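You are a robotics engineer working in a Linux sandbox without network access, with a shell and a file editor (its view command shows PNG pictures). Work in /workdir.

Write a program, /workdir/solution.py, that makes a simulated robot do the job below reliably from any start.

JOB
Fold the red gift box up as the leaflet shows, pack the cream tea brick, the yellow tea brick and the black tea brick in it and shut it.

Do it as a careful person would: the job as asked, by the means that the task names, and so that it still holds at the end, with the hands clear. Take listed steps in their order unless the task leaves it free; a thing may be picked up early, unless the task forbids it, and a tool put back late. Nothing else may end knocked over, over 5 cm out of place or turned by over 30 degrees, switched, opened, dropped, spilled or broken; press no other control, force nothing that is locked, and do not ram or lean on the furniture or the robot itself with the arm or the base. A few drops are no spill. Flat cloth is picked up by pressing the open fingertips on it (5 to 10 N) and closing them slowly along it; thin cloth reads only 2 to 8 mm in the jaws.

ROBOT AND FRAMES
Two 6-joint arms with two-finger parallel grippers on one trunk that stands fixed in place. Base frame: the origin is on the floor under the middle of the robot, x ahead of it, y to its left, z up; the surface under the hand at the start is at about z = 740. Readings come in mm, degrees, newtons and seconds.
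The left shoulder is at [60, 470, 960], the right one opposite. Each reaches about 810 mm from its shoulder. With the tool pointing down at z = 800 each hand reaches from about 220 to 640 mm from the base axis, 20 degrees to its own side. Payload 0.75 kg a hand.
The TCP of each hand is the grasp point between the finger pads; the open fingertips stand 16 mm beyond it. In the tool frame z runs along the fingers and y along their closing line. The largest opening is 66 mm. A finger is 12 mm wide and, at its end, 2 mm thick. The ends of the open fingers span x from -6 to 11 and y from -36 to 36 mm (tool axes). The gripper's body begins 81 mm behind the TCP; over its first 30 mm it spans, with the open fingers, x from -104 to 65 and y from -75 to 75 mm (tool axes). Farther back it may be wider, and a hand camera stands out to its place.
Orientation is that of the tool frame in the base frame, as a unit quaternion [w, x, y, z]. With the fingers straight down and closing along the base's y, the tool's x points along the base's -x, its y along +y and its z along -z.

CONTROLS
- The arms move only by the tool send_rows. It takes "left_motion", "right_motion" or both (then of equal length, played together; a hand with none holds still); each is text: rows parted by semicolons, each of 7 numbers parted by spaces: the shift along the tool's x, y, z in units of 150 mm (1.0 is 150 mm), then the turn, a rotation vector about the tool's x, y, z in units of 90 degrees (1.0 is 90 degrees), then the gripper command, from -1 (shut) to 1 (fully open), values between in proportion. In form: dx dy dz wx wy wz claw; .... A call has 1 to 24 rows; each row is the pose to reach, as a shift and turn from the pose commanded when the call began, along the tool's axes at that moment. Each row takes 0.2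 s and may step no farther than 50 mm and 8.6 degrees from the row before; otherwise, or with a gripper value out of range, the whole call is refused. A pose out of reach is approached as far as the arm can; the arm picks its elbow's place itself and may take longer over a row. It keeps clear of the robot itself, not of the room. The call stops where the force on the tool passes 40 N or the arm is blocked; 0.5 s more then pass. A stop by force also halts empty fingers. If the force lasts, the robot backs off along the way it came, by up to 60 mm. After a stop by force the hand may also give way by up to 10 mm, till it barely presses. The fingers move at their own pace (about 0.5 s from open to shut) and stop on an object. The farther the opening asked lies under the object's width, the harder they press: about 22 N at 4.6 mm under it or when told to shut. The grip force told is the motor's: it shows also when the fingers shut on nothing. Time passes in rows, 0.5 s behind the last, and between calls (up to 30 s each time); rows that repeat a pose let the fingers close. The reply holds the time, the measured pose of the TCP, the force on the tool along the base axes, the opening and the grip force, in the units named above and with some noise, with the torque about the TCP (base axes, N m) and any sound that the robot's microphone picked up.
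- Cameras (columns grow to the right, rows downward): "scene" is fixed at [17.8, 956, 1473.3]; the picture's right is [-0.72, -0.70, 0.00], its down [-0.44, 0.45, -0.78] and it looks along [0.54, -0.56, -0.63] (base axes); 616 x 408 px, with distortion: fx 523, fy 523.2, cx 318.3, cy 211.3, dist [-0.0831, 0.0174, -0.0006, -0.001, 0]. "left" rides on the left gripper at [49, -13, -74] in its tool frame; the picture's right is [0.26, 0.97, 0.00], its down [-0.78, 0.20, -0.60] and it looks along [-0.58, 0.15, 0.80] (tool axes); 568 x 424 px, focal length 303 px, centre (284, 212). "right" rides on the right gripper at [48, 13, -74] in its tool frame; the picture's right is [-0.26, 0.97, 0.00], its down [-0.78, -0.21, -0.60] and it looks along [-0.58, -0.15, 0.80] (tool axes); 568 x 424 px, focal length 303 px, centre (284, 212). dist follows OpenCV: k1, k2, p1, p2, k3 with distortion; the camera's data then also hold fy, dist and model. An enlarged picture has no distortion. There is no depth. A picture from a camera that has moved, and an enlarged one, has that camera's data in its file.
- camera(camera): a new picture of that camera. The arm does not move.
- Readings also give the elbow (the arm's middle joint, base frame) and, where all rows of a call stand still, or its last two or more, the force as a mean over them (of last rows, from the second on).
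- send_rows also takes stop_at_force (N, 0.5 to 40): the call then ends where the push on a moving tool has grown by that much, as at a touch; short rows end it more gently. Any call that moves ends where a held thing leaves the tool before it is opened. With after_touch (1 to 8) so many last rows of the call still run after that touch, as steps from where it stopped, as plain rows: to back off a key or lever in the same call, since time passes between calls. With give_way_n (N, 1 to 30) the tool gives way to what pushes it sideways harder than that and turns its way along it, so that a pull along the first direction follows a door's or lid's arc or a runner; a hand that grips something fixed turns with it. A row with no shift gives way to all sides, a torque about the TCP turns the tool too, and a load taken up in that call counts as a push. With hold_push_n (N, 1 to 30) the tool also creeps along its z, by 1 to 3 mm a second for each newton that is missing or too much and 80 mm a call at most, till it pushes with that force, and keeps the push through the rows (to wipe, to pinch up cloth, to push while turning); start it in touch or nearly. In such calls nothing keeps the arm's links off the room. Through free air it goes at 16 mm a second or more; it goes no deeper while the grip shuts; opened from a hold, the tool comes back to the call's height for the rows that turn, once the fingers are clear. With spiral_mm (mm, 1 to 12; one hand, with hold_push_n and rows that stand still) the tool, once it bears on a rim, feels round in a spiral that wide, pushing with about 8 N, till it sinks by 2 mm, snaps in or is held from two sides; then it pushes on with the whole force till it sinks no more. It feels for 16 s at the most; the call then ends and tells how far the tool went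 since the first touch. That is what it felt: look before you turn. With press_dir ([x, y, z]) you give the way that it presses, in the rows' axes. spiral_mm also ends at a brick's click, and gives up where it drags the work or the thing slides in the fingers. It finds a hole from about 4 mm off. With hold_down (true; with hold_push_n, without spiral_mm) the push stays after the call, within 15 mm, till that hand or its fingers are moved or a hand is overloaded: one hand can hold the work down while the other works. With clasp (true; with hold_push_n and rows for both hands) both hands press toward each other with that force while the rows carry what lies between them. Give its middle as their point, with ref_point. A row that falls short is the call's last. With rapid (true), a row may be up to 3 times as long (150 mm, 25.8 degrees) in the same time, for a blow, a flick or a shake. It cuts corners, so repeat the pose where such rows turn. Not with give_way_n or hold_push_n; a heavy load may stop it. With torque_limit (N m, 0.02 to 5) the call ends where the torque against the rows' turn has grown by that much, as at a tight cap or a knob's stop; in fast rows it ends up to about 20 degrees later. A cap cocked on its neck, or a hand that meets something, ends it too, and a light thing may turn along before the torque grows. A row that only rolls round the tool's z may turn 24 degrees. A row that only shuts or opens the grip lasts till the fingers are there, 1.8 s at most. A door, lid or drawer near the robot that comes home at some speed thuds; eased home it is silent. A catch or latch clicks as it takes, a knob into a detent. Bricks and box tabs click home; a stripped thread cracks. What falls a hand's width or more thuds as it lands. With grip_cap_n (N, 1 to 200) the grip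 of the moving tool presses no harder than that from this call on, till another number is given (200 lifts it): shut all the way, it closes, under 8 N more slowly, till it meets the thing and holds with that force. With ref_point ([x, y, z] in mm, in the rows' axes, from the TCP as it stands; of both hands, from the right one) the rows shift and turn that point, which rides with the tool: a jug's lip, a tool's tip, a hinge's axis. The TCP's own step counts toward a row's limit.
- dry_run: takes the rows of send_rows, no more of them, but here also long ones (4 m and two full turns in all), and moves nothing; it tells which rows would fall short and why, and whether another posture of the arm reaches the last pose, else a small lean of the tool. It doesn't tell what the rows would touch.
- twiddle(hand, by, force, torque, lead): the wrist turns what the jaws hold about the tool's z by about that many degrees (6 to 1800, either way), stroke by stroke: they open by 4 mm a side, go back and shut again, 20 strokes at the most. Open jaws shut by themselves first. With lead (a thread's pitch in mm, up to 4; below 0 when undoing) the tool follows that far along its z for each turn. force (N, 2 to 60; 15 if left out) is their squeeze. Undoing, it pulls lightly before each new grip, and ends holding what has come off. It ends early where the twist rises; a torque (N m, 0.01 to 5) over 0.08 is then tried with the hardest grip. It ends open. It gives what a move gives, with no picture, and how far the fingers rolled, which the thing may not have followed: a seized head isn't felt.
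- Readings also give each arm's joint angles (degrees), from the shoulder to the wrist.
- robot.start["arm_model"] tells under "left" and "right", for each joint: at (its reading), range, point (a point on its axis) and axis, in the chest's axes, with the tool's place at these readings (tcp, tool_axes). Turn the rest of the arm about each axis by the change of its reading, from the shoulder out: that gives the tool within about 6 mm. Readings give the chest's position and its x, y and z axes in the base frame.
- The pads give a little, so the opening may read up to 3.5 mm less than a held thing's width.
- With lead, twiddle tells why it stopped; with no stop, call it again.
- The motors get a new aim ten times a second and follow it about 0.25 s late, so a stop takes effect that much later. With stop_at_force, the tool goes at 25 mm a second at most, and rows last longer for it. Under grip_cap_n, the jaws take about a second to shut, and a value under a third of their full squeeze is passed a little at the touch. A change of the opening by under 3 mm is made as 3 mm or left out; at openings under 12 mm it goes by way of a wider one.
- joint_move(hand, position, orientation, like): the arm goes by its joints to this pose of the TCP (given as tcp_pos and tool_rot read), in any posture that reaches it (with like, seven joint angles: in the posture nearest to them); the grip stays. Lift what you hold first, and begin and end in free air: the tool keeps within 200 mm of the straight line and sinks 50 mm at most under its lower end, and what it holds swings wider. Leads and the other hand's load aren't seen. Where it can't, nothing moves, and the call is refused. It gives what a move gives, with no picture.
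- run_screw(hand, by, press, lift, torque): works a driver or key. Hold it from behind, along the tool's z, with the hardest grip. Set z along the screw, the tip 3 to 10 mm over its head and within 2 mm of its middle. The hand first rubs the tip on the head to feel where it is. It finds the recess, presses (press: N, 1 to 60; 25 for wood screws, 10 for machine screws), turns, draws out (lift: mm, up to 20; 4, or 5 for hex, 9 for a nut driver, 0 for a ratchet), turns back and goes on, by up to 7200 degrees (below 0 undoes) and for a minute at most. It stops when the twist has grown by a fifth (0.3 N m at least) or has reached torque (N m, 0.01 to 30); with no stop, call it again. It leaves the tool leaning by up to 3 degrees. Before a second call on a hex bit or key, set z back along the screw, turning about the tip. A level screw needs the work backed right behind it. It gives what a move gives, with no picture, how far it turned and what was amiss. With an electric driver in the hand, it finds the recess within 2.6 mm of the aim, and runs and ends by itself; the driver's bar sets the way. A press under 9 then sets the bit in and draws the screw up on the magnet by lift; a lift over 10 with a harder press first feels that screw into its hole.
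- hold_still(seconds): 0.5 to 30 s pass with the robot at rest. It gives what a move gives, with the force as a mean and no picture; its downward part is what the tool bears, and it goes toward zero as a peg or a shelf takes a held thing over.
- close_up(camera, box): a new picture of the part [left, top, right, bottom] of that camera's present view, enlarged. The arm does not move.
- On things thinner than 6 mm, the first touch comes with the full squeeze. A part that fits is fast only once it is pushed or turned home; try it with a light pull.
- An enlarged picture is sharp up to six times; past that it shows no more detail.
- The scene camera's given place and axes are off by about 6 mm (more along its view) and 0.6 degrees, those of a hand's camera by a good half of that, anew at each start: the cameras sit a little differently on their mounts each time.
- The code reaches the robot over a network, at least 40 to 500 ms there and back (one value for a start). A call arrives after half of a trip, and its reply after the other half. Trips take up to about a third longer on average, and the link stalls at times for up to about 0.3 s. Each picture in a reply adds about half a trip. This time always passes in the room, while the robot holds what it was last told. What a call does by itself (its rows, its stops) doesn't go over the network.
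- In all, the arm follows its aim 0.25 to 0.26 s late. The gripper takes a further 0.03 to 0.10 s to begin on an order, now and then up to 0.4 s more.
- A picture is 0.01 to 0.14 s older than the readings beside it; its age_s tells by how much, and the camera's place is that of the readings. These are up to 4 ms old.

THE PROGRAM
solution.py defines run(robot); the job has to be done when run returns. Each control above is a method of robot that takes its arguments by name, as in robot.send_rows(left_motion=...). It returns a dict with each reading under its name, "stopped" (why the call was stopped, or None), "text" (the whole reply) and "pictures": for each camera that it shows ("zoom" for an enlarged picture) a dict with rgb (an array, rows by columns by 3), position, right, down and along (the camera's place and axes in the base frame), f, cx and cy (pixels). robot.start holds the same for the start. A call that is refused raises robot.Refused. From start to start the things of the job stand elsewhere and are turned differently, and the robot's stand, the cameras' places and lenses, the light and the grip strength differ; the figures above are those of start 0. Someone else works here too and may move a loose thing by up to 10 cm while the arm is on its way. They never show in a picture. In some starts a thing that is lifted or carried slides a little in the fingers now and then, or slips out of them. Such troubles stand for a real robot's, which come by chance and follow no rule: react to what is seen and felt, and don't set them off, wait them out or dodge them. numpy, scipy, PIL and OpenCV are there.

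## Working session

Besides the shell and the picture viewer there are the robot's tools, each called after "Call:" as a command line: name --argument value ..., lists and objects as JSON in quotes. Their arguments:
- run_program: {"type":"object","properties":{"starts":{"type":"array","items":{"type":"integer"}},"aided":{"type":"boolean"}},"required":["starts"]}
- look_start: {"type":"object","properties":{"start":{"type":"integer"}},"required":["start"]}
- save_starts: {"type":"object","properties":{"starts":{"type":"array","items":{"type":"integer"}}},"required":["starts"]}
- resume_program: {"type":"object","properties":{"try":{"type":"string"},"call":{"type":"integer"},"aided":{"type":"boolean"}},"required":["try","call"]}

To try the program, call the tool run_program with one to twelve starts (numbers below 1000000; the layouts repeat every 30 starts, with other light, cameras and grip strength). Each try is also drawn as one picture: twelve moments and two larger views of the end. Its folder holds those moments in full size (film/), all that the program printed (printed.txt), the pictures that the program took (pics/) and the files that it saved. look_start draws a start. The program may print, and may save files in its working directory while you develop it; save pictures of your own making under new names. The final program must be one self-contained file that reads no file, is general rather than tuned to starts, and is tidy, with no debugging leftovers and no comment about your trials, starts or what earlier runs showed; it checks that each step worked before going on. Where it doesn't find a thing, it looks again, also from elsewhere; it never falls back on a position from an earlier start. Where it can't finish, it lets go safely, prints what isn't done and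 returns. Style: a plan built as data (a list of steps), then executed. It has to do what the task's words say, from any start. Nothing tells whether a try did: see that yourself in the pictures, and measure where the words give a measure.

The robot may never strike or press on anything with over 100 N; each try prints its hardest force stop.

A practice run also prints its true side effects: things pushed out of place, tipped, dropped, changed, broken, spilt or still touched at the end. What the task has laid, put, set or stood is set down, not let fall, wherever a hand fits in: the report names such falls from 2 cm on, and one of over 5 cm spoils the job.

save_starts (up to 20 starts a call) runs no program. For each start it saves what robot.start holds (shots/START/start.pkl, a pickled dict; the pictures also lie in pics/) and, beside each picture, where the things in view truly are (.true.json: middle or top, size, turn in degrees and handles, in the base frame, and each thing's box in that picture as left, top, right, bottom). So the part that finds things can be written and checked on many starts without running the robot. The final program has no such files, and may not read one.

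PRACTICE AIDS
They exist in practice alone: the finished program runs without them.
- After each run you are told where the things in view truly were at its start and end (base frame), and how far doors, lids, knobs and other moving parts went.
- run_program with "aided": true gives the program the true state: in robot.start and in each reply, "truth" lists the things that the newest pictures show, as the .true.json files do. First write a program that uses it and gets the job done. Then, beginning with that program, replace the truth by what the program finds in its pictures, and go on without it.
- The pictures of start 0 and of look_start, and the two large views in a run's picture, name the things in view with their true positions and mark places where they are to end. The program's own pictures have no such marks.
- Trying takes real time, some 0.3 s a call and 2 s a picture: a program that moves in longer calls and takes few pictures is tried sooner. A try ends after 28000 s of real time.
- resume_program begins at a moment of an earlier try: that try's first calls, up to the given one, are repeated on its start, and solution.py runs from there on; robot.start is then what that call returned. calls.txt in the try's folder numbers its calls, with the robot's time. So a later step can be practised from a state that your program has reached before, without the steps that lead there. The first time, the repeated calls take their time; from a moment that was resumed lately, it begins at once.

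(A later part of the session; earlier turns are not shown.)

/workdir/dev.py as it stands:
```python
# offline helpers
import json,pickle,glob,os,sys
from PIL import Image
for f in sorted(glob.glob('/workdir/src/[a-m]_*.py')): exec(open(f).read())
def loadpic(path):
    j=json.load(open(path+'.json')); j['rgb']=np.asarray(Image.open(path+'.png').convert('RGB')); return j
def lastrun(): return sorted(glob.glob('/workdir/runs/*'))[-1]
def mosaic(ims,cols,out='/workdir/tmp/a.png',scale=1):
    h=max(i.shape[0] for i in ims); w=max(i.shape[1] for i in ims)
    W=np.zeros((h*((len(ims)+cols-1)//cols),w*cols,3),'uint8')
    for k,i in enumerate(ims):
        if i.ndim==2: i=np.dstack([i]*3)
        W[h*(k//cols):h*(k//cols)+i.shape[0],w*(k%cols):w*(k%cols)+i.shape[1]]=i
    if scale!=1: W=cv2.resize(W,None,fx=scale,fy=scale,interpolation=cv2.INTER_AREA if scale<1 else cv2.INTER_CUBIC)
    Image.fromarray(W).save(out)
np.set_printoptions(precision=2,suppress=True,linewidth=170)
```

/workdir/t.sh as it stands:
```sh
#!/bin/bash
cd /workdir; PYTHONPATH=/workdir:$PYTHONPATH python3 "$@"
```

Call:
run_program --starts '[92,93,94,95,96,97,98,99,100]' --aided false

```text
start 92: the program ran to its end; ended at 1852 s after 1018 calls; force stops 0; side effects: none; picture: runs/135_start92/film.png
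truly, at the start (base frame, mm): red gift box middle [371.0, 260.0, 741.0], turned 7.0 degrees; tea brick middle [279.0, 16.0, 749.0], turned 105.0 degrees; red gift box inside top [370.0, 262.0, 743.0], turned 7.0 degrees; tea brick middle [266.0, -122.0, 749.0], turned -158.0 degrees; tea brick middle [423.0, -18.0, 749.0], turned 65.0 degrees; red gift box left front ear middle [258.0, 159.0, 741.0], turned to -0.0 degrees (shut 90.0, open 0.0); red gift box inner wall middle [387.0, 126.0, 741.0], turned to -0.0 degrees (shut 90.0, open 0.0); red gift box wall top middle [384.0, 151.0, 741.0], turned to -0.0 degrees (shut 90.0, open 0.0); red gift box front wall middle [381.0, 176.0, 741.0], turned to -0.0 degrees (shut 90.0, open 0.0); red gift box back wall middle [361.0, 344.0, 741.0], turned to -0.0 degrees (shut 90.0, open 0.0); red gift box left back ear middle [238.0, 328.0, 741.0], turned to 0.0 degrees (shut 90.0, open 0.0); red gift box lid middle [351.0, 422.0, 741.0], turned to -0.0 degrees (shut 90.0, open 0.0); red gift box left lid wing middle [238.0, 411.0, 741.0], turned to 0.0 degrees (shut 90.0, open 0.0); red gift box left side middle [247.0, 245.0, 741.0], turned to 0.0 degrees (shut 90.0, open 0.0); red gift box right back ear middle [484.0, 358.0, 741.0], turned to 0.0 degrees (shut 90.0, open 0.0); red gift box lid flap middle [342.0, 496.0, 741.0], turned to 0.0 degrees (shut 90.0, open 0.0)
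truly, at the end (base frame, mm): red gift box middle [399.0, -71.0, 741.0], turned 1.0 degrees; red gift box wall top middle [400.0, -130.0, 787.0], turned to 87.3 degrees (shut 90.0, open 0.0); red gift box left lid wing middle [303.0, -68.0, 770.0], turned to 93.4 degrees (shut 90.0, open 0.0); red gift box left side middle [298.0, -73.0, 764.0], turned to 90.4 degrees (shut 90.0, open 0.0); red gift box lid flap middle [400.0, -121.0, 768.0], turned to 86.7 degrees (shut 90.0, open 0.0); red gift box front wall middle [400.0, -133.0, 764.0], turned to 89.3 degrees (shut 90.0, open 0.0); red gift box inner wall middle [400.0, -126.0, 765.0], turned to 91.7 degrees (shut 90.0, open 0.0); red gift box lid middle [399.0, -64.0, 786.0], turned to 92.8 degrees (shut 90.0, open 0.0); red gift box back wall middle [398.0, -9.0, 764.0], turned to 87.2 degrees (shut 90.0, open 0.0); red gift box right side middle [501.0, -70.0, 764.0], turned to 89.1 degrees (shut 90.0, open 0.0); leaflet middle [679.0, 543.0, 873.0], turned -77.0 degrees
truly, parts that move: red gift box left front ear turns from 90 (shut) to 0 (open) degrees: -0 at the start, -72.7 to 136.3 on the way, 89.6 at the end; red gift box inner wall turns from 90 (shut) to 0 (open) degrees: -0 at the start, -0 to 109.1 on the way, 91.7 at the end; red gift box wall top turns from 90 (shut) to 0 (open) degrees: -0 at the start, -0 to 98.6 on the way, 87.3 at the end; red gift box front wall turns from 90 (shut) to 0 (open) degrees: -0 at the start, -0 to 90.7 on the way, 89.3 at the end; red gift box back wall turns from 90 (shut) to 0 (open) degrees: -0 at the start, -2.4 to 90.7 on the way, 87.2 at the end; red gift box left back ear turns from 90 (shut) to 0 (open) degrees: 0 at the start, -72.6 to 172 on the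 way, 89.4 at the end; red gift box lid turns from 90 (shut) to 0 (open) degrees: -0 at the start, -0 to 92.8 on the way, 92.8 at the end; red gift box left lid wing turns from 90 (shut) to 0 (open) degrees: 0 at the start, 0 to 172 on the way, 93.4 at the end
The box is folded, packed and shut.

start 93: the program ran to its end; ended at 1905 s after 1007 calls; force stops 0; side effects: none; picture: runs/135_start93/film.png
truly, at the start (base frame, mm): red gift box middle [504.0, 251.0, 741.0], turned 17.0 degrees; tea brick middle [593.0, -39.0, 749.0], turned -112.0 degrees; red gift box inside top [504.0, 252.0, 743.0], turned 17.0 degrees; tea brick middle [454.0, -132.0, 749.0], turned -7.0 degrees; tea brick middle [353.0, -5.0, 749.0], turned -152.0 degrees; red gift box left back ear middle [361.0, 294.0, 741.0], turned to 0.0 degrees (shut 90.0, open 0.0); red gift box back wall middle [479.0, 331.0, 741.0], turned to -0.0 degrees (shut 90.0, open 0.0); red gift box left side middle [385.0, 214.0, 741.0], turned to 0.0 degrees (shut 90.0, open 0.0); red gift box left lid wing middle [347.0, 376.0, 741.0], turned to 0.0 degrees (shut 90.0, open 0.0); red gift box lid middle [456.0, 407.0, 741.0], turned to -0.0 degrees (shut 90.0, open 0.0); red gift box left front ear middle [411.0, 131.0, 741.0], turned to -0.0 degrees (shut 90.0, open 0.0); red gift box front wall middle [529.0, 170.0, 741.0], turned to -0.0 degrees (shut 90.0, open 0.0); red gift box lid flap middle [434.0, 478.0, 741.0], turned to 0.0 degrees (shut 90.0, open 0.0); red gift box right back ear middle [598.0, 367.0, 741.0], turned to 0.0 degrees (shut 90.0, open 0.0); red gift box wall top middle [536.0, 145.0, 741.0], turned to -0.0 degrees (shut 90.0, open 0.0); red gift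 box right lid wing middle [564.0, 442.0, 741.0], turned to 0.0 degrees (shut 90.0, open 0.0)
truly, at the end (base frame, mm): red gift box middle [408.0, -72.0, 741.0], turned 2.0 degrees; red gift box inside top [408.0, -70.0, 743.0], turned 2.0 degrees; red gift box wall top middle [410.0, -130.0, 787.0], turned to 89.3 degrees (shut 90.0, open 0.0); red gift box left lid wing middle [311.0, -70.0, 769.0], turned to 93.1 degrees (shut 90.0, open 0.0); red gift box left side middle [306.0, -75.0, 764.0], turned to 90.2 degrees (shut 90.0, open 0.0); red gift box front wall middle [410.0, -134.0, 764.0], turned to 89.3 degrees (shut 90.0, open 0.0); red gift box lid flap middle [409.0, -122.0, 766.0], turned to 85.6 degrees (shut 90.0, open 0.0); red gift box inner wall middle [409.0, -127.0, 765.0], turned to 89.8 degrees (shut 90.0, open 0.0); red gift box lid middle [407.0, -65.0, 785.0], turned to 93.9 degrees (shut 90.0, open 0.0); red gift box back wall middle [406.0, -9.0, 764.0], turned to 87.3 degrees (shut 90.0, open 0.0); red gift box right side middle [509.0, -69.0, 764.0], turned to 90.5 degrees (shut 90.0, open 0.0)
truly, parts that move: red gift box left back ear turns from 90 (shut) to 0 (open) degrees: 0 at the start, -73.3 to 172 on the way, 89.4 at the end; red gift box back wall turns from 90 (shut) to 0 (open) degrees: -0 at the start, -2.2 to 90.7 on the way, 87.3 at the end; red gift box left side turns from 90 (shut) to 0 (open) degrees: 0 at the start, -1.7 to 159.5 on the way, 90.2 at the end; red gift box left lid wing turns from 90 (shut) to 0 (open) degrees: 0 at the start, 0 to 172 on the way, 93.1 at the end; red gift box lid turns from 90 (shut) to 0 (open) degrees: -0 at the start, -0 to 93.9 on the way, 93.9 at the end; red gift box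 left front ear turns from 90 (shut) to 0 (open) degrees: -0 at the start, -73.3 to 135.8 on the way, 89.6 at the end; red gift box front wall turns from 90 (shut) to 0 (open) degrees: -0 at the start, -0 to 90.6 on the way, 89.3 at the end; red gift box lid flap turns from 90 (shut) to 0 (open) degrees: 0 at the start, 0 to 108.9 on the way, 85.6 at the end
The box is folded, packed and shut.

start 94: the program ran to its end; ended at 2007 s after 1070 calls; force stops 0; side effects: none; picture: runs/135_start94/film.png
truly, at the start (base frame, mm): red gift box middle [361.0, 93.0, 741.0], turned 20.0 degrees; tea brick middle [420.0, -109.0, 749.0], turned 86.0 degrees; red gift box inside top [360.0, 95.0, 743.0], turned 20.0 degrees; tea brick middle [320.0, -192.0, 749.0], turned 137.0 degrees; tea brick middle [551.0, -73.0, 749.0], turned 56.0 degrees; red gift box left front ear middle [273.0, -30.0, 741.0], turned to -0.0 degrees (shut 90.0, open 0.0); red gift box inner wall middle [406.0, -35.0, 741.0], turned to -0.0 degrees (shut 90.0, open 0.0); red gift box wall top middle [398.0, -11.0, 741.0], turned to -0.0 degrees (shut 90.0, open 0.0); red gift box back wall middle [332.0, 172.0, 741.0], turned to -0.0 degrees (shut 90.0, open 0.0); red gift box front wall middle [389.0, 14.0, 741.0], turned to -0.0 degrees (shut 90.0, open 0.0); red gift box lid middle [306.0, 247.0, 741.0], turned to -0.0 degrees (shut 90.0, open 0.0); red gift box left back ear middle [216.0, 130.0, 741.0], turned to 0.0 degrees (shut 90.0, open 0.0); red gift box left side middle [244.0, 51.0, 741.0], turned to 0.0 degrees (shut 90.0, open 0.0); red gift box right back ear middle [449.0, 213.0, 741.0], turned to 0.0 degrees (shut 90.0, open 0.0); red gift box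 left lid wing middle [198.0, 211.0, 741.0], turned to 0.0 degrees (shut 90.0, open 0.0); red gift box right side middle [478.0, 135.0, 741.0], turned to 0.0 degrees (shut 90.0, open 0.0)
truly, at the end (base frame, mm): red gift box middle [405.0, -83.0, 741.0], turned 0.0 degrees; red gift box wall top middle [404.0, -141.0, 787.0], turned to 86.3 degrees (shut 90.0, open 0.0); red gift box left lid wing middle [307.0, -78.0, 770.0], turned to 89.0 degrees (shut 90.0, open 0.0); red gift box left side middle [303.0, -82.0, 764.0], turned to 89.9 degrees (shut 90.0, open 0.0); red gift box lid flap middle [404.0, -133.0, 768.0], turned to 86.6 degrees (shut 90.0, open 0.0); red gift box front wall middle [404.0, -144.0, 764.0], turned to 89.3 degrees (shut 90.0, open 0.0); red gift box inner wall middle [404.0, -137.0, 765.0], turned to 92.8 degrees (shut 90.0, open 0.0); red gift box lid middle [405.0, -75.0, 786.0], turned to 92.9 degrees (shut 90.0, open 0.0); red gift box back wall middle [405.0, -20.0, 764.0], turned to 87.2 degrees (shut 90.0, open 0.0); red gift box right side middle [506.0, -83.0, 764.0], turned to 90.6 degrees (shut 90.0, open 0.0); leaflet middle [751.0, 459.0, 873.0], turned -76.0 degrees
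truly, parts that move: red gift box left front ear turns from 90 (shut) to 0 (open) degrees: -0 at the start, -70.5 to 135 on the way, 89.6 at the end; red gift box inner wall turns from 90 (shut) to 0 (open) degrees: -0 at the start, -0 to 108.1 on the way, 92.8 at the end; red gift box wall top turns from 90 (shut) to 0 (open) degrees: -0 at the start, -0 to 98.8 on the way, 86.3 at the end; red gift box back wall turns from 90 (shut) to 0 (open) degrees: -0 at the start, -2.7 to 90.8 on the way, 87.2 at the end; red gift box front wall turns from 90 (shut) to 0 (open) degrees: -0 at the start, -0 to 90.6 on the way, 89.3 at the end; red gift box lid turns from 90 (shut) to 0 (open) degrees: -0 at the start, -0 to 92.9 on the way, 92.9 at the end; red gift box left back ear turns from 90 (shut) to 0 (open) degrees: 0 at the start, -70.5 to 172 on the way, 89.4 at the end; red gift box left side turns from 90 (shut) to 0 (open) degrees: 0 at the start, -0.7 to 158.6 on the way, 89.9 at the end
The box is folded, packed and shut.

start 95: the program ran to its end; ended at 2171 s after 1331 calls; force stops 0; side effects: none; picture: runs/135_start95/film.png
truly, at the start (base frame, mm): red gift box middle [376.0, 238.0, 741.0], turned -142.0 degrees; tea brick middle [429.0, -98.0, 749.0], turned 118.0 degrees; red gift box inside top [377.0, 237.0, 743.0], turned -142.0 degrees; tea brick middle [350.0, -234.0, 749.0], turned -53.0 degrees; tea brick middle [566.0, -131.0, 749.0], turned -164.0 degrees; red gift box left side middle [474.0, 315.0, 741.0], turned to 0.0 degrees (shut 90.0, open 0.0); red gift box left front ear middle [420.0, 383.0, 741.0], turned to -0.0 degrees (shut 90.0, open 0.0); red gift box left back ear middle [525.0, 249.0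, 741.0], turned to 0.0 degrees (shut 90.0, open 0.0); red gift box front wall middle [324.0, 305.0, 741.0], turned to -0.0 degrees (shut 90.0, open 0.0); red gift box back wall middle [428.0, 172.0, 741.0], turned to -0.0 degrees (shut 90.0, open 0.0); red gift box wall top middle [308.0, 325.0, 741.0], turned to -0.0 degrees (shut 90.0, open 0.0); red gift box left lid wing middle [568.0, 178.0, 741.0], turned to 0.0 degrees (shut 90.0, open 0.0); red gift box inner wall middle [292.0, 345.0, 741.0], turned to -0.0 degrees (shut 90.0, open 0.0); red gift box lid middle [477.0, 110.0, 741.0], turned to -0.0 degrees (shut 90.0, open 0.0); red gift box right side middle [278.0, 162.0, 741.0], turned to 0.0 degrees (shut 90.0, open 0.0); red gift box right lid wing middle [389.0, 38.0, 741.0], turned to 0.0 degrees (shut 90.0, open 0.0)
truly, at the end (base frame, mm): red gift box middle [406.0, -82.0, 741.0], turned 2.0 degrees; red gift box wall top middle [408.0, -140.0, 787.0], turned to 87.7 degrees (shut 90.0, open 0.0); red gift box left lid wing middle [308.0, -81.0, 770.0], turned to 89.5 degrees (shut 90.0, open 0.0); red gift box left side middle [304.0, -86.0, 764.0], turned to 89.6 degrees (shut 90.0, open 0.0); red gift box lid flap middle [408.0, -132.0, 768.0], turned to 86.5 degrees (shut 90.0, open 0.0); red gift box front wall middle [408.0, -143.0, 764.0], turned to 89.3 degrees (shut 90.0, open 0.0); red gift box inner wall middle [408.0, -136.0, 765.0], turned to 91.4 degrees (shut 90.0, open 0.0); red gift box lid middle [405.0, -75.0, 786.0], turned to 92.9 degrees (shut 90.0, open 0.0); red gift box back wall middle [403.0, -19.0, 764.0], turned to 87.2 degrees (shut 90.0, open 0.0); red gift box right side middle [507.0, -77.0, 764.0], turned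 to 90.8 degrees (shut 90.0, open 0.0)
truly, parts that move: red gift box left side turns from 90 (shut) to 0 (open) degrees: 0 at the start, -0.7 to 159.8 on the way, 89.6 at the end; red gift box left front ear turns from 90 (shut) to 0 (open) degrees: -0 at the start, -74.4 to 136 on the way, 89.6 at the end; red gift box left back ear turns from 90 (shut) to 0 (open) degrees: 0 at the start, -74.4 to 172 on the way, 89.4 at the end; red gift box front wall turns from 90 (shut) to 0 (open) degrees: -0 at the start, -0.1 to 90.6 on the way, 89.3 at the end; red gift box back wall turns from 90 (shut) to 0 (open) degrees: -0 at the start, -1.2 to 91 on the way, 87.2 at the end; red gift box wall top turns from 90 (shut) to 0 (open) degrees: -0 at the start, -0 to 98.3 on the way, 87.7 at the end; red gift box left lid wing turns from 90 (shut) to 0 (open) degrees: 0 at the start, 0 to 172 on the way, 89.5 at the end; red gift box inner wall turns from 90 (shut) to 0 (open) degrees: -0 at the start, -0 to 110.4 on the way, 91.4 at the end
fold the left wing up: the check shows it not done
fold the left wing up: the check shows it not done
fold the left wing up: the check shows it not done
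fold the left wing up: the check shows it not done
fold the right wing up: the check shows it not done
fold the right wing up: the check shows it not done
The box is folded, packed and shut.

start 96: the program ran to its end; ended at 1661 s after 1053 calls; force stops 0; side effects: none; picture: runs/135_start96/film.png
truly, at the start (base frame, mm): red gift box middle [385.0, 167.0, 741.0], turned -95.0 degrees; tea brick middle [596.0, -43.0, 749.0], turned -177.0 degrees; red gift box inside top [387.0, 167.0, 743.0], turned -95.0 degrees; tea brick middle [402.0, -241.0, 749.0], turned -75.0 degrees; tea brick middle [617.0, -207.0, 749.0], turned -83.0 degrees; red gift box front wall middle [301.0, 174.0, 741.0], turned to -0.0 degrees (shut 90.0, open 0.0); red gift box back wall middle [469.0, 159.0, 741.0], turned to -0.0 degrees (shut 90.0, open 0.0); red gift box wall top middle [276.0, 177.0, 741.0], turned to -0.0 degrees (shut 90.0, open 0.0); red gift box left side middle [397.0, 290.0, 741.0], turned to 0.0 degrees (shut 90.0, open 0.0); red gift box right side middle [374.0, 43.0, 741.0], turned to 0.0 degrees (shut 90.0, open 0.0); red gift box inner wall middle [250.0, 179.0, 741.0], turned to -0.0 degrees (shut 90.0, open 0.0); red gift box left front ear middle [310.0, 298.0, 741.0], turned to -0.0 degrees (shut 90.0, open 0.0); red gift box left back ear middle [480.0, 282.0, 741.0], turned to 0.0 degrees (shut 90.0, open 0.0); red gift box right front ear middle [287.0, 51.0, 741.0], turned to -0.0 degrees (shut 90.0, open 0.0); red gift box right back ear middle [457.0, 36.0, 741.0], turned to 0.0 degrees (shut 90.0, open 0.0); red gift box lid middle [548.0, 152.0, 741.0], turned to -0.0 degrees (shut 90.0, open 0.0)
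truly, at the end (base frame, mm): red gift box middle [410.0, -79.0, 741.0], turned 3.0 degrees; red gift box wall top middle [413.0, -138.0, 787.0], turned to 85.2 degrees (shut 90.0, open 0.0); red gift box left lid wing middle [313.0, -79.0, 770.0], turned to 88.1 degrees (shut 90.0, open 0.0); red gift box left side middle [308.0, -84.0, 764.0], turned to 89.1 degrees (shut 90.0, open 0.0); red gift box lid flap middle [413.0, -129.0, 768.0], turned to 86.7 degrees (shut 90.0, open 0.0); red gift box front wall middle [413.0, -141.0, 764.0], turned to 89.3 degrees (shut 90.0, open 0.0); red gift box inner wall middle [413.0, -134.0, 765.0], turned to 93.8 degrees (shut 90.0, open 0.0); red gift box lid middle [410.0, -72.0, 786.0], turned to 92.8 degrees (shut 90.0, open 0.0); red gift box back wall middle [407.0, -16.0, 764.0], turned to 87.1 degrees (shut 90.0, open 0.0); red gift box right side middle [512.0, -74.0, 764.0], turned to 89.8 degrees (shut 90.0, open 0.0)
truly, parts that move: red gift box front wall turns from 90 (shut) to 0 (open) degrees: -0 at the start, -0 to 90.6 on the way, 89.3 at the end; red gift box back wall turns from 90 (shut) to 0 (open) degrees: -0 at the start, -1.7 to 90.6 on the way, 87.1 at the end; red gift box wall top turns from 90 (shut) to 0 (open) degrees: -0 at the start, -0 to 99 on the way, 85.2 at the end; red gift box left side turns from 90 (shut) to 0 (open) degrees: 0 at the start, -1.3 to 158.5 on the way, 89.1 at the end; red gift box right side turns from 90 (shut) to 0 (open) degrees: 0 at the start, -0.8 to 152.1 on the way, 89.8 at the end; red gift box inner wall turns from 90 (shut) to 0 (open) degrees: -0 at the start, -0 to 106.7 on the way, 93.8 at the end; red gift box left front ear turns from 90 (shut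) to 0 (open) degrees: -0 at the start, -70 to 135.9 on the way, 89.6 at the end; red gift box left back ear turns from 90 (shut) to 0 (open) degrees: 0 at the start, -69.9 to 172 on the way, 89.4 at the end
The box is folded, packed and shut.

start 97: the program ran to its end; ended at 1939 s after 1031 calls; force stops 0; side effects: none; picture: runs/135_start97/film.png
truly, at the start (base frame, mm): red gift box middle [448.0, 174.0, 741.0], turned 41.0 degrees; tea brick middle [308.0, -1.0, 749.0], turned 122.0 degrees; red gift box inside top [447.0, 175.0, 743.0], turned 41.0 degrees; tea brick middle [486.0, -309.0, 749.0], turned 35.0 degrees; tea brick middle [477.0, -77.0, 749.0], turned -100.0 degrees; red gift box back wall middle [392.0, 237.0, 741.0], turned to -0.0 degrees (shut 90.0, open 0.0); red gift box left back ear middle [299.0, 156.0, 741.0], turned to 0.0 degrees (shut 90.0, open 0.0); red gift box left side middle [354.0, 92.0, 741.0], turned to 0.0 degrees (shut 90.0, open 0.0); red gift box lid middle [341.0, 297.0, 741.0], turned to -0.0 degrees (shut 90.0, open 0.0); red gift box left lid wing middle [253.0, 224.0, 741.0], turned to 0.0 degrees (shut 90.0, open 0.0); red gift box front wall middle [503.0, 110.0, 741.0], turned to -0.0 degrees (shut 90.0, open 0.0); red gift box left front ear middle [411.0, 27.0, 741.0], turned to -0.0 degrees (shut 90.0, open 0.0); red gift box wall top middle [520.0, 91.0, 741.0], turned to -0.0 degrees (shut 90.0, open 0.0); red gift box right back ear middle [486.0, 318.0, 741.0], turned to 0.0 degrees (shut 90.0, open 0.0); red gift box right side middle [541.0, 255.0, 741.0], turned to 0.0 degrees (shut 90.0, open 0.0); red gift box lid flap middle [292.0, 353.0, 741.0], turned to 0.0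 degrees (shut 90.0, open 0.0)
truly, at the end (base frame, mm): red gift box middle [397.0, -70.0, 741.0], turned 1.0 degrees; red gift box wall top middle [398.0, -129.0, 787.0], turned to 87.9 degrees (shut 90.0, open 0.0); red gift box left lid wing middle [299.0, -67.0, 770.0], turned to 89.1 degrees (shut 90.0, open 0.0); red gift box left side middle [295.0, -71.0, 764.0], turned to 90.3 degrees (shut 90.0, open 0.0); red gift box lid flap middle [397.0, -120.0, 768.0], turned to 86.6 degrees (shut 90.0, open 0.0); red gift box front wall middle [398.0, -132.0, 764.0], turned to 89.3 degrees (shut 90.0, open 0.0); red gift box inner wall middle [398.0, -125.0, 765.0], turned to 91.2 degrees (shut 90.0, open 0.0); red gift box lid middle [397.0, -63.0, 786.0], turned to 92.9 degrees (shut 90.0, open 0.0); red gift box back wall middle [396.0, -7.0, 764.0], turned to 87.2 degrees (shut 90.0, open 0.0); red gift box right side middle [498.0, -68.0, 764.0], turned to 90.8 degrees (shut 90.0, open 0.0)
truly, parts that move: red gift box back wall turns from 90 (shut) to 0 (open) degrees: -0 at the start, -1.2 to 90.7 on the way, 87.2 at the end; red gift box left back ear turns from 90 (shut) to 0 (open) degrees: 0 at the start, -74.7 to 172 on the way, 89.4 at the end; red gift box left side turns from 90 (shut) to 0 (open) degrees: 0 at the start, -1.3 to 159.9 on the way, 90.3 at the end; red gift box lid turns from 90 (shut) to 0 (open) degrees: -0 at the start, -0 to 92.9 on the way, 92.9 at the end; red gift box left lid wing turns from 90 (shut) to 0 (open) degrees: 0 at the start, 0 to 172 on the way, 89.1 at the end; red gift box front wall turns from 90 (shut) to 0 (open) degrees: -0 at the start, -0 to 90.6 on the way, 89.3 at the end; red gift box left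 front ear turns from 90 (shut) to 0 (open) degrees: -0 at the start, -74.8 to 136.1 on the way, 89.6 at the end; red gift box wall top turns from 90 (shut) to 0 (open) degrees: -0 at the start, -0 to 98.6 on the way, 87.9 at the end
lay the first brick aside: the right hand does not hold what it should (opening 0 mm)
fold the left wing up: the check shows it not done
The box is folded, packed and shut.

start 98: the program ran to its end; ended at 1648 s after 1009 calls; force stops 0; side effects: none; picture: runs/135_start98/film.png
truly, at the start (base frame, mm): red gift box middle [295.0, 180.0, 741.0], turned -66.0 degrees; tea brick middle [309.0, -5.0, 749.0], turned -71.0 degrees; red gift box inside top [296.0, 180.0, 743.0], turned -66.0 degrees; tea brick middle [379.0, -166.0, 749.0], turned 155.0 degrees; tea brick middle [477.0, 2.0, 749.0], turned -142.0 degrees; red gift box lid middle [444.0, 246.0, 741.0], turned to -0.0 degrees (shut 90.0, open 0.0); red gift box back wall middle [372.0, 214.0, 741.0], turned to -0.0 degrees (shut 90.0, open 0.0); red gift box lid flap middle [512.0, 277.0, 741.0], turned to 0.0 degrees (shut 90.0, open 0.0); red gift box left lid wing middle [400.0, 351.0, 741.0], turned to 0.0 degrees (shut 90.0, open 0.0); red gift box left back ear middle [320.0, 327.0, 741.0], turned to 0.0 degrees (shut 90.0, open 0.0); red gift box right lid wing middle [493.0, 144.0, 741.0], turned to 0.0 degrees (shut 90.0, open 0.0); red gift box right front ear middle [266.0, 31.0, 741.0], turned to -0.0 degrees (shut 90.0, open 0.0); red gift box right back ear middle [422.0, 101.0, 741.0], turned to 0.0 degrees (shut 90.0, open 0.0); red gift box right side middle [345.0, 66.0, 741.0], turned to 0.0 degrees (shut 90.0, open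 0.0); red gift box left side middle [244.0, 293.0, 741.0], turned to 0.0 degrees (shut 90.0, open 0.0); red gift box front wall middle [218.0, 145.0, 741.0], turned to -0.0 degrees (shut 90.0, open 0.0)
truly, at the end (base frame, mm): red gift box middle [404.0, -81.0, 741.0], turned 1.0 degrees; red gift box wall top middle [406.0, -140.0, 786.0], turned to 92.5 degrees (shut 90.0, open 0.0); red gift box left lid wing middle [307.0, -79.0, 770.0], turned to 88.7 degrees (shut 90.0, open 0.0); red gift box left side middle [303.0, -84.0, 764.0], turned to 89.6 degrees (shut 90.0, open 0.0); red gift box lid flap middle [405.0, -131.0, 768.0], turned to 86.4 degrees (shut 90.0, open 0.0); red gift box front wall middle [406.0, -143.0, 764.0], turned to 89.3 degrees (shut 90.0, open 0.0); red gift box inner wall middle [405.0, -136.0, 764.0], turned to 86.6 degrees (shut 90.0, open 0.0); red gift box lid middle [404.0, -74.0, 786.0], turned to 93.0 degrees (shut 90.0, open 0.0); red gift box back wall middle [403.0, -18.0, 764.0], turned to 87.2 degrees (shut 90.0, open 0.0); red gift box right side middle [506.0, -79.0, 764.0], turned to 90.4 degrees (shut 90.0, open 0.0); leaflet middle [728.0, 520.0, 873.0], turned -83.0 degrees
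truly, parts that move: red gift box lid turns from 90 (shut) to 0 (open) degrees: -0 at the start, -0 to 93 on the way, 93 at the end; red gift box back wall turns from 90 (shut) to 0 (open) degrees: -0 at the start, -1.1 to 90.6 on the way, 87.2 at the end; red gift box lid flap turns from 90 (shut) to 0 (open) degrees: 0 at the start, 0 to 103.1 on the way, 86.4 at the end; red gift box left lid wing turns from 90 (shut) to 0 (open) degrees: 0 at the start, 0 to 172 on the way, 88.7 at the end; red gift box left back ear turns from 90 (shut) to 0 (open) degrees: 0 at the start, -54.9 to 172 on the way, 89.4 at the end; red gift box right lid wing turns from 90 (shut) to 0 (open) degrees: 0 at the start, 0 to 172 on the way, 92.2 at the end; red gift box right front ear turns from 90 (shut) to 0 (open) degrees: -0 at the start, -69.3 to 136.2 on the way, 89.6 at the end; red gift box right back ear turns from 90 (shut) to 0 (open) degrees: 0 at the start, -69.3 to 172 on the way, 89.4 at the end
start the left side: the left hand does not hold what it should (opening 18 mm)
The box is folded, packed and shut.

start 99: the program ran to its end; ended at 1598 s after 1030 calls; force stops 0; side effects: none; picture: runs/135_start99/film.png
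truly, at the start (base frame, mm): red gift box middle [430.0, 183.0, 741.0], turned 19.0 degrees; tea brick middle [387.0, -118.0, 749.0], turned 88.0 degrees; red gift box inside top [429.0, 184.0, 743.0], turned 19.0 degrees; tea brick middle [345.0, -304.0, 749.0], turned 76.0 degrees; tea brick middle [482.0, -110.0, 749.0], turned 178.0 degrees; red gift box left side middle [312.0, 143.0, 741.0], turned to 0.0 degrees (shut 90.0, open 0.0); red gift box left front ear middle [340.0, 61.0, 741.0], turned to -0.0 degrees (shut 90.0, open 0.0); red gift box left back ear middle [285.0, 222.0, 741.0], turned to 0.0 degrees (shut 90.0, open 0.0); red gift box inner wall middle [473.0, 55.0, 741.0], turned to -0.0 degrees (shut 90.0, open 0.0); red gift box wall top middle [465.0, 79.0, 741.0], turned to -0.0 degrees (shut 90.0, open 0.0); red gift box front wall middle [457.0, 103.0, 741.0], turned to -0.0 degrees (shut 90.0, open 0.0); red gift box left lid wing middle [269.0, 303.0, 741.0], turned to 0.0 degrees (shut 90.0, open 0.0); red gift box back wall middle [403.0, 263.0, 741.0], turned to -0.0 degrees (shut 90.0, open 0.0); red gift box lid middle [377.0, 337.0, 741.0], turned to -0.0 degrees (shut 90.0, open 0.0); samples carton middle [755.0, -310.0, 815.0], turned -87.0 degrees; red gift box right side middle [547.0, 223.0, 741.0], turned to 0.0 degrees (shut 90.0, open 0.0)
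truly, at the end (base frame, mm): red gift box middle [407.0, -69.0, 741.0], turned 1.0 degrees; red gift box wall top middle [408.0, -127.0, 787.0], turned to 83.1 degrees (shut 90.0, open 0.0); red gift box left lid wing middle [309.0, -67.0, 770.0], turned to 88.2 degrees (shut 90.0, open 0.0); red gift box left side middle [306.0, -71.0, 764.0], turned to 91.2 degrees (shut 90.0, open 0.0); red gift box lid flap middle [408.0, -119.0, 768.0], turned to 86.7 degrees (shut 90.0, open 0.0); red gift box front wall middle [408.0, -131.0, 764.0], turned to 89.4 degrees (shut 90.0, open 0.0); red gift box inner wall middle [408.0, -124.0, 765.0], turned to 95.9 degrees (shut 90.0, open 0.0); red gift box lid middle [407.0, -62.0, 786.0], turned to 92.8 degrees (shut 90.0, open 0.0); red gift box back wall middle [405.0, -6.0, 764.0], turned to 87.2 degrees (shut 90.0, open 0.0); red gift box right side middle [508.0, -67.0, 764.0], turned to 91.4 degrees (shut 90.0, open 0.0); leaflet middle [727.0, 494.0, 873.0], turned -87.0 degrees
truly, parts that move: red gift box left side turns from 90 (shut) to 0 (open) degrees: 0 at the start, -0.9 to 157.9 on the way, 91.2 at the end; red gift box left front ear turns from 90 (shut) to 0 (open) degrees: -0 at the start, -68.3 to 136.5 on the way, 89.6 at the end; red gift box left back ear turns from 90 (shut) to 0 (open) degrees: 0 at the start, -68.3 to 172 on the way, 89.8 at the end; red gift box inner wall turns from 90 (shut) to 0 (open) degrees: -0 at the start, -0 to 109.7 on the way, 95.9 at the end; red gift box wall top turns from 90 (shut) to 0 (open) degrees: -0 at the start, -0 to 99.1 on the way, 83.1 at the end; red gift box front wall turns from 90 (shut) to 0 (open) degrees: -0 at the start, -0 to 91 on the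 way, 89.4 at the end; red gift box left lid wing turns from 90 (shut) to 0 (open) degrees: 0 at the start, 0 to 172 on the way, 88.2 at the end; red gift box back wall turns from 90 (shut) to 0 (open) degrees: -0 at the start, -2 to 90.6 on the way, 87.2 at the end
The box is folded, packed and shut.

start 100: the program ran to its end; ended at 1830 s after 998 calls; force stops 0; side effects: none; picture: runs/135_start100/film.png
truly, at the start (base frame, mm): red gift box middle [475.0, 286.0, 741.0], turned -21.0 degrees; tea brick middle [319.0, -174.0, 749.0], turned 16.0 degrees; red gift box inside top [475.0, 287.0, 743.0], turned -21.0 degrees; tea brick middle [393.0, -5.0, 749.0], turned -107.0 degrees; tea brick middle [562.0, 37.0, 749.0], turned 72.0 degrees; red gift box left side middle [358.0, 330.0, 741.0], turned to 0.0 degrees (shut 90.0, open 0.0); red gift box left front ear middle [328.0, 249.0, 741.0], turned to -0.0 degrees (shut 90.0, open 0.0); red gift box front wall middle [445.0, 207.0, 741.0], turned to -0.0 degrees (shut 90.0, open 0.0); red gift box wall top middle [436.0, 183.0, 741.0], turned to -0.0 degrees (shut 90.0, open 0.0); red gift box inner wall middle [427.0, 159.0, 741.0], turned to -0.0 degrees (shut 90.0, open 0.0); red gift box left back ear middle [388.0, 408.0, 741.0], turned to 0.0 degrees (shut 90.0, open 0.0); red gift box back wall middle [504.0, 365.0, 741.0], turned to -0.0 degrees (shut 90.0, open 0.0); red gift box right side middle [591.0, 242.0, 741.0], turned to 0.0 degrees (shut 90.0, open 0.0); red gift box right front ear middle [560.0, 161.0, 741.0], turned to -0.0 degrees (shut 90.0, open 0.0); red gift box left lid wing middle [427.0, 481.0, 741.0], turned to 0.0 degrees (shut 90.0, open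 0.0); red gift box lid middle [532.0, 438.0, 741.0], turned to -0.0 degrees (shut 90.0, open 0.0)
truly, at the end (base frame, mm): red gift box middle [402.0, -76.0, 741.0], turned 2.0 degrees; red gift box wall top middle [404.0, -135.0, 787.0], turned to 87.3 degrees (shut 90.0, open 0.0); red gift box left lid wing middle [306.0, -75.0, 770.0], turned to 92.3 degrees (shut 90.0, open 0.0); red gift box left side middle [301.0, -79.0, 764.0], turned to 89.6 degrees (shut 90.0, open 0.0); red gift box lid flap middle [404.0, -126.0, 768.0], turned to 86.5 degrees (shut 90.0, open 0.0); red gift box front wall middle [404.0, -138.0, 764.0], turned to 89.3 degrees (shut 90.0, open 0.0); red gift box inner wall middle [404.0, -131.0, 765.0], turned to 91.8 degrees (shut 90.0, open 0.0); red gift box lid middle [402.0, -69.0, 786.0], turned to 93.0 degrees (shut 90.0, open 0.0); red gift box back wall middle [401.0, -13.0, 764.0], turned to 87.2 degrees (shut 90.0, open 0.0); red gift box right side middle [504.0, -73.0, 764.0], turned to 90.6 degrees (shut 90.0, open 0.0); lid core middle [355.0, -530.0, 758.0], turned -84.0 degrees
truly, parts that move: red gift box left side turns from 90 (shut) to 0 (open) degrees: 0 at the start, -1.6 to 158.1 on the way, 89.6 at the end; red gift box left front ear turns from 90 (shut) to 0 (open) degrees: -0 at the start, -69 to 136.3 on the way, 89.6 at the end; red gift box front wall turns from 90 (shut) to 0 (open) degrees: -0 at the start, -0 to 90.6 on the way, 89.3 at the end; red gift box wall top turns from 90 (shut) to 0 (open) degrees: -0 at the start, -0 to 98.7 on the way, 87.3 at the end; red gift box inner wall turns from 90 (shut) to 0 (open) degrees: -0 at the start, -0 to 109.2 on the way, 91.8 at the end; red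 gift box left back ear turns from 90 (shut) to 0 (open) degrees: 0 at the start, -69 to 172 on the way, 89.4 at the end; red gift box back wall turns from 90 (shut) to 0 (open) degrees: -0 at the start, -1.9 to 91 on the way, 87.2 at the end; red gift box right side turns from 90 (shut) to 0 (open) degrees: 0 at the start, -0.6 to 157.4 on the way, 90.6 at the end
The box is folded, packed and shut.
```

```bash
cd /workdir && ./t.sh tmp/inside.py 135 && cp tmp/a.png tmp/inside_135.png && cat tmp/inside.py
```

```text
from dev import *
# for each start of a run: the picture of the brick check (the right hand's 7th last... found by the gap pattern) and the shut box
ims=[]
for d in sorted(glob.glob('/workdir/runs/'+sys.argv[1]+'_start*')):
    fs=sorted(glob.glob(d+'/pics/*.png'),key=lambda f:int(os.path.basename(f).split('_')[0]))
    hands=[f for f in fs if 'scene' not in f]
    rs=[f for f in fs if 'right' in f]
    for f in (rs[-7],hands[-2]):
        im=np.asarray(Image.open(f).convert('RGB')).copy()[:330,100:500]; im=np.uint8(255*np.clip(im/np.percentile(im,99.5),0,1)**.8); cv2.putText(im,d.split('_start')[1]+' '+os.path.basename(f),(4,320),0,.8,(255,255,0),2); ims.append(im)
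mosaic(ims,6,scale=.6)
```

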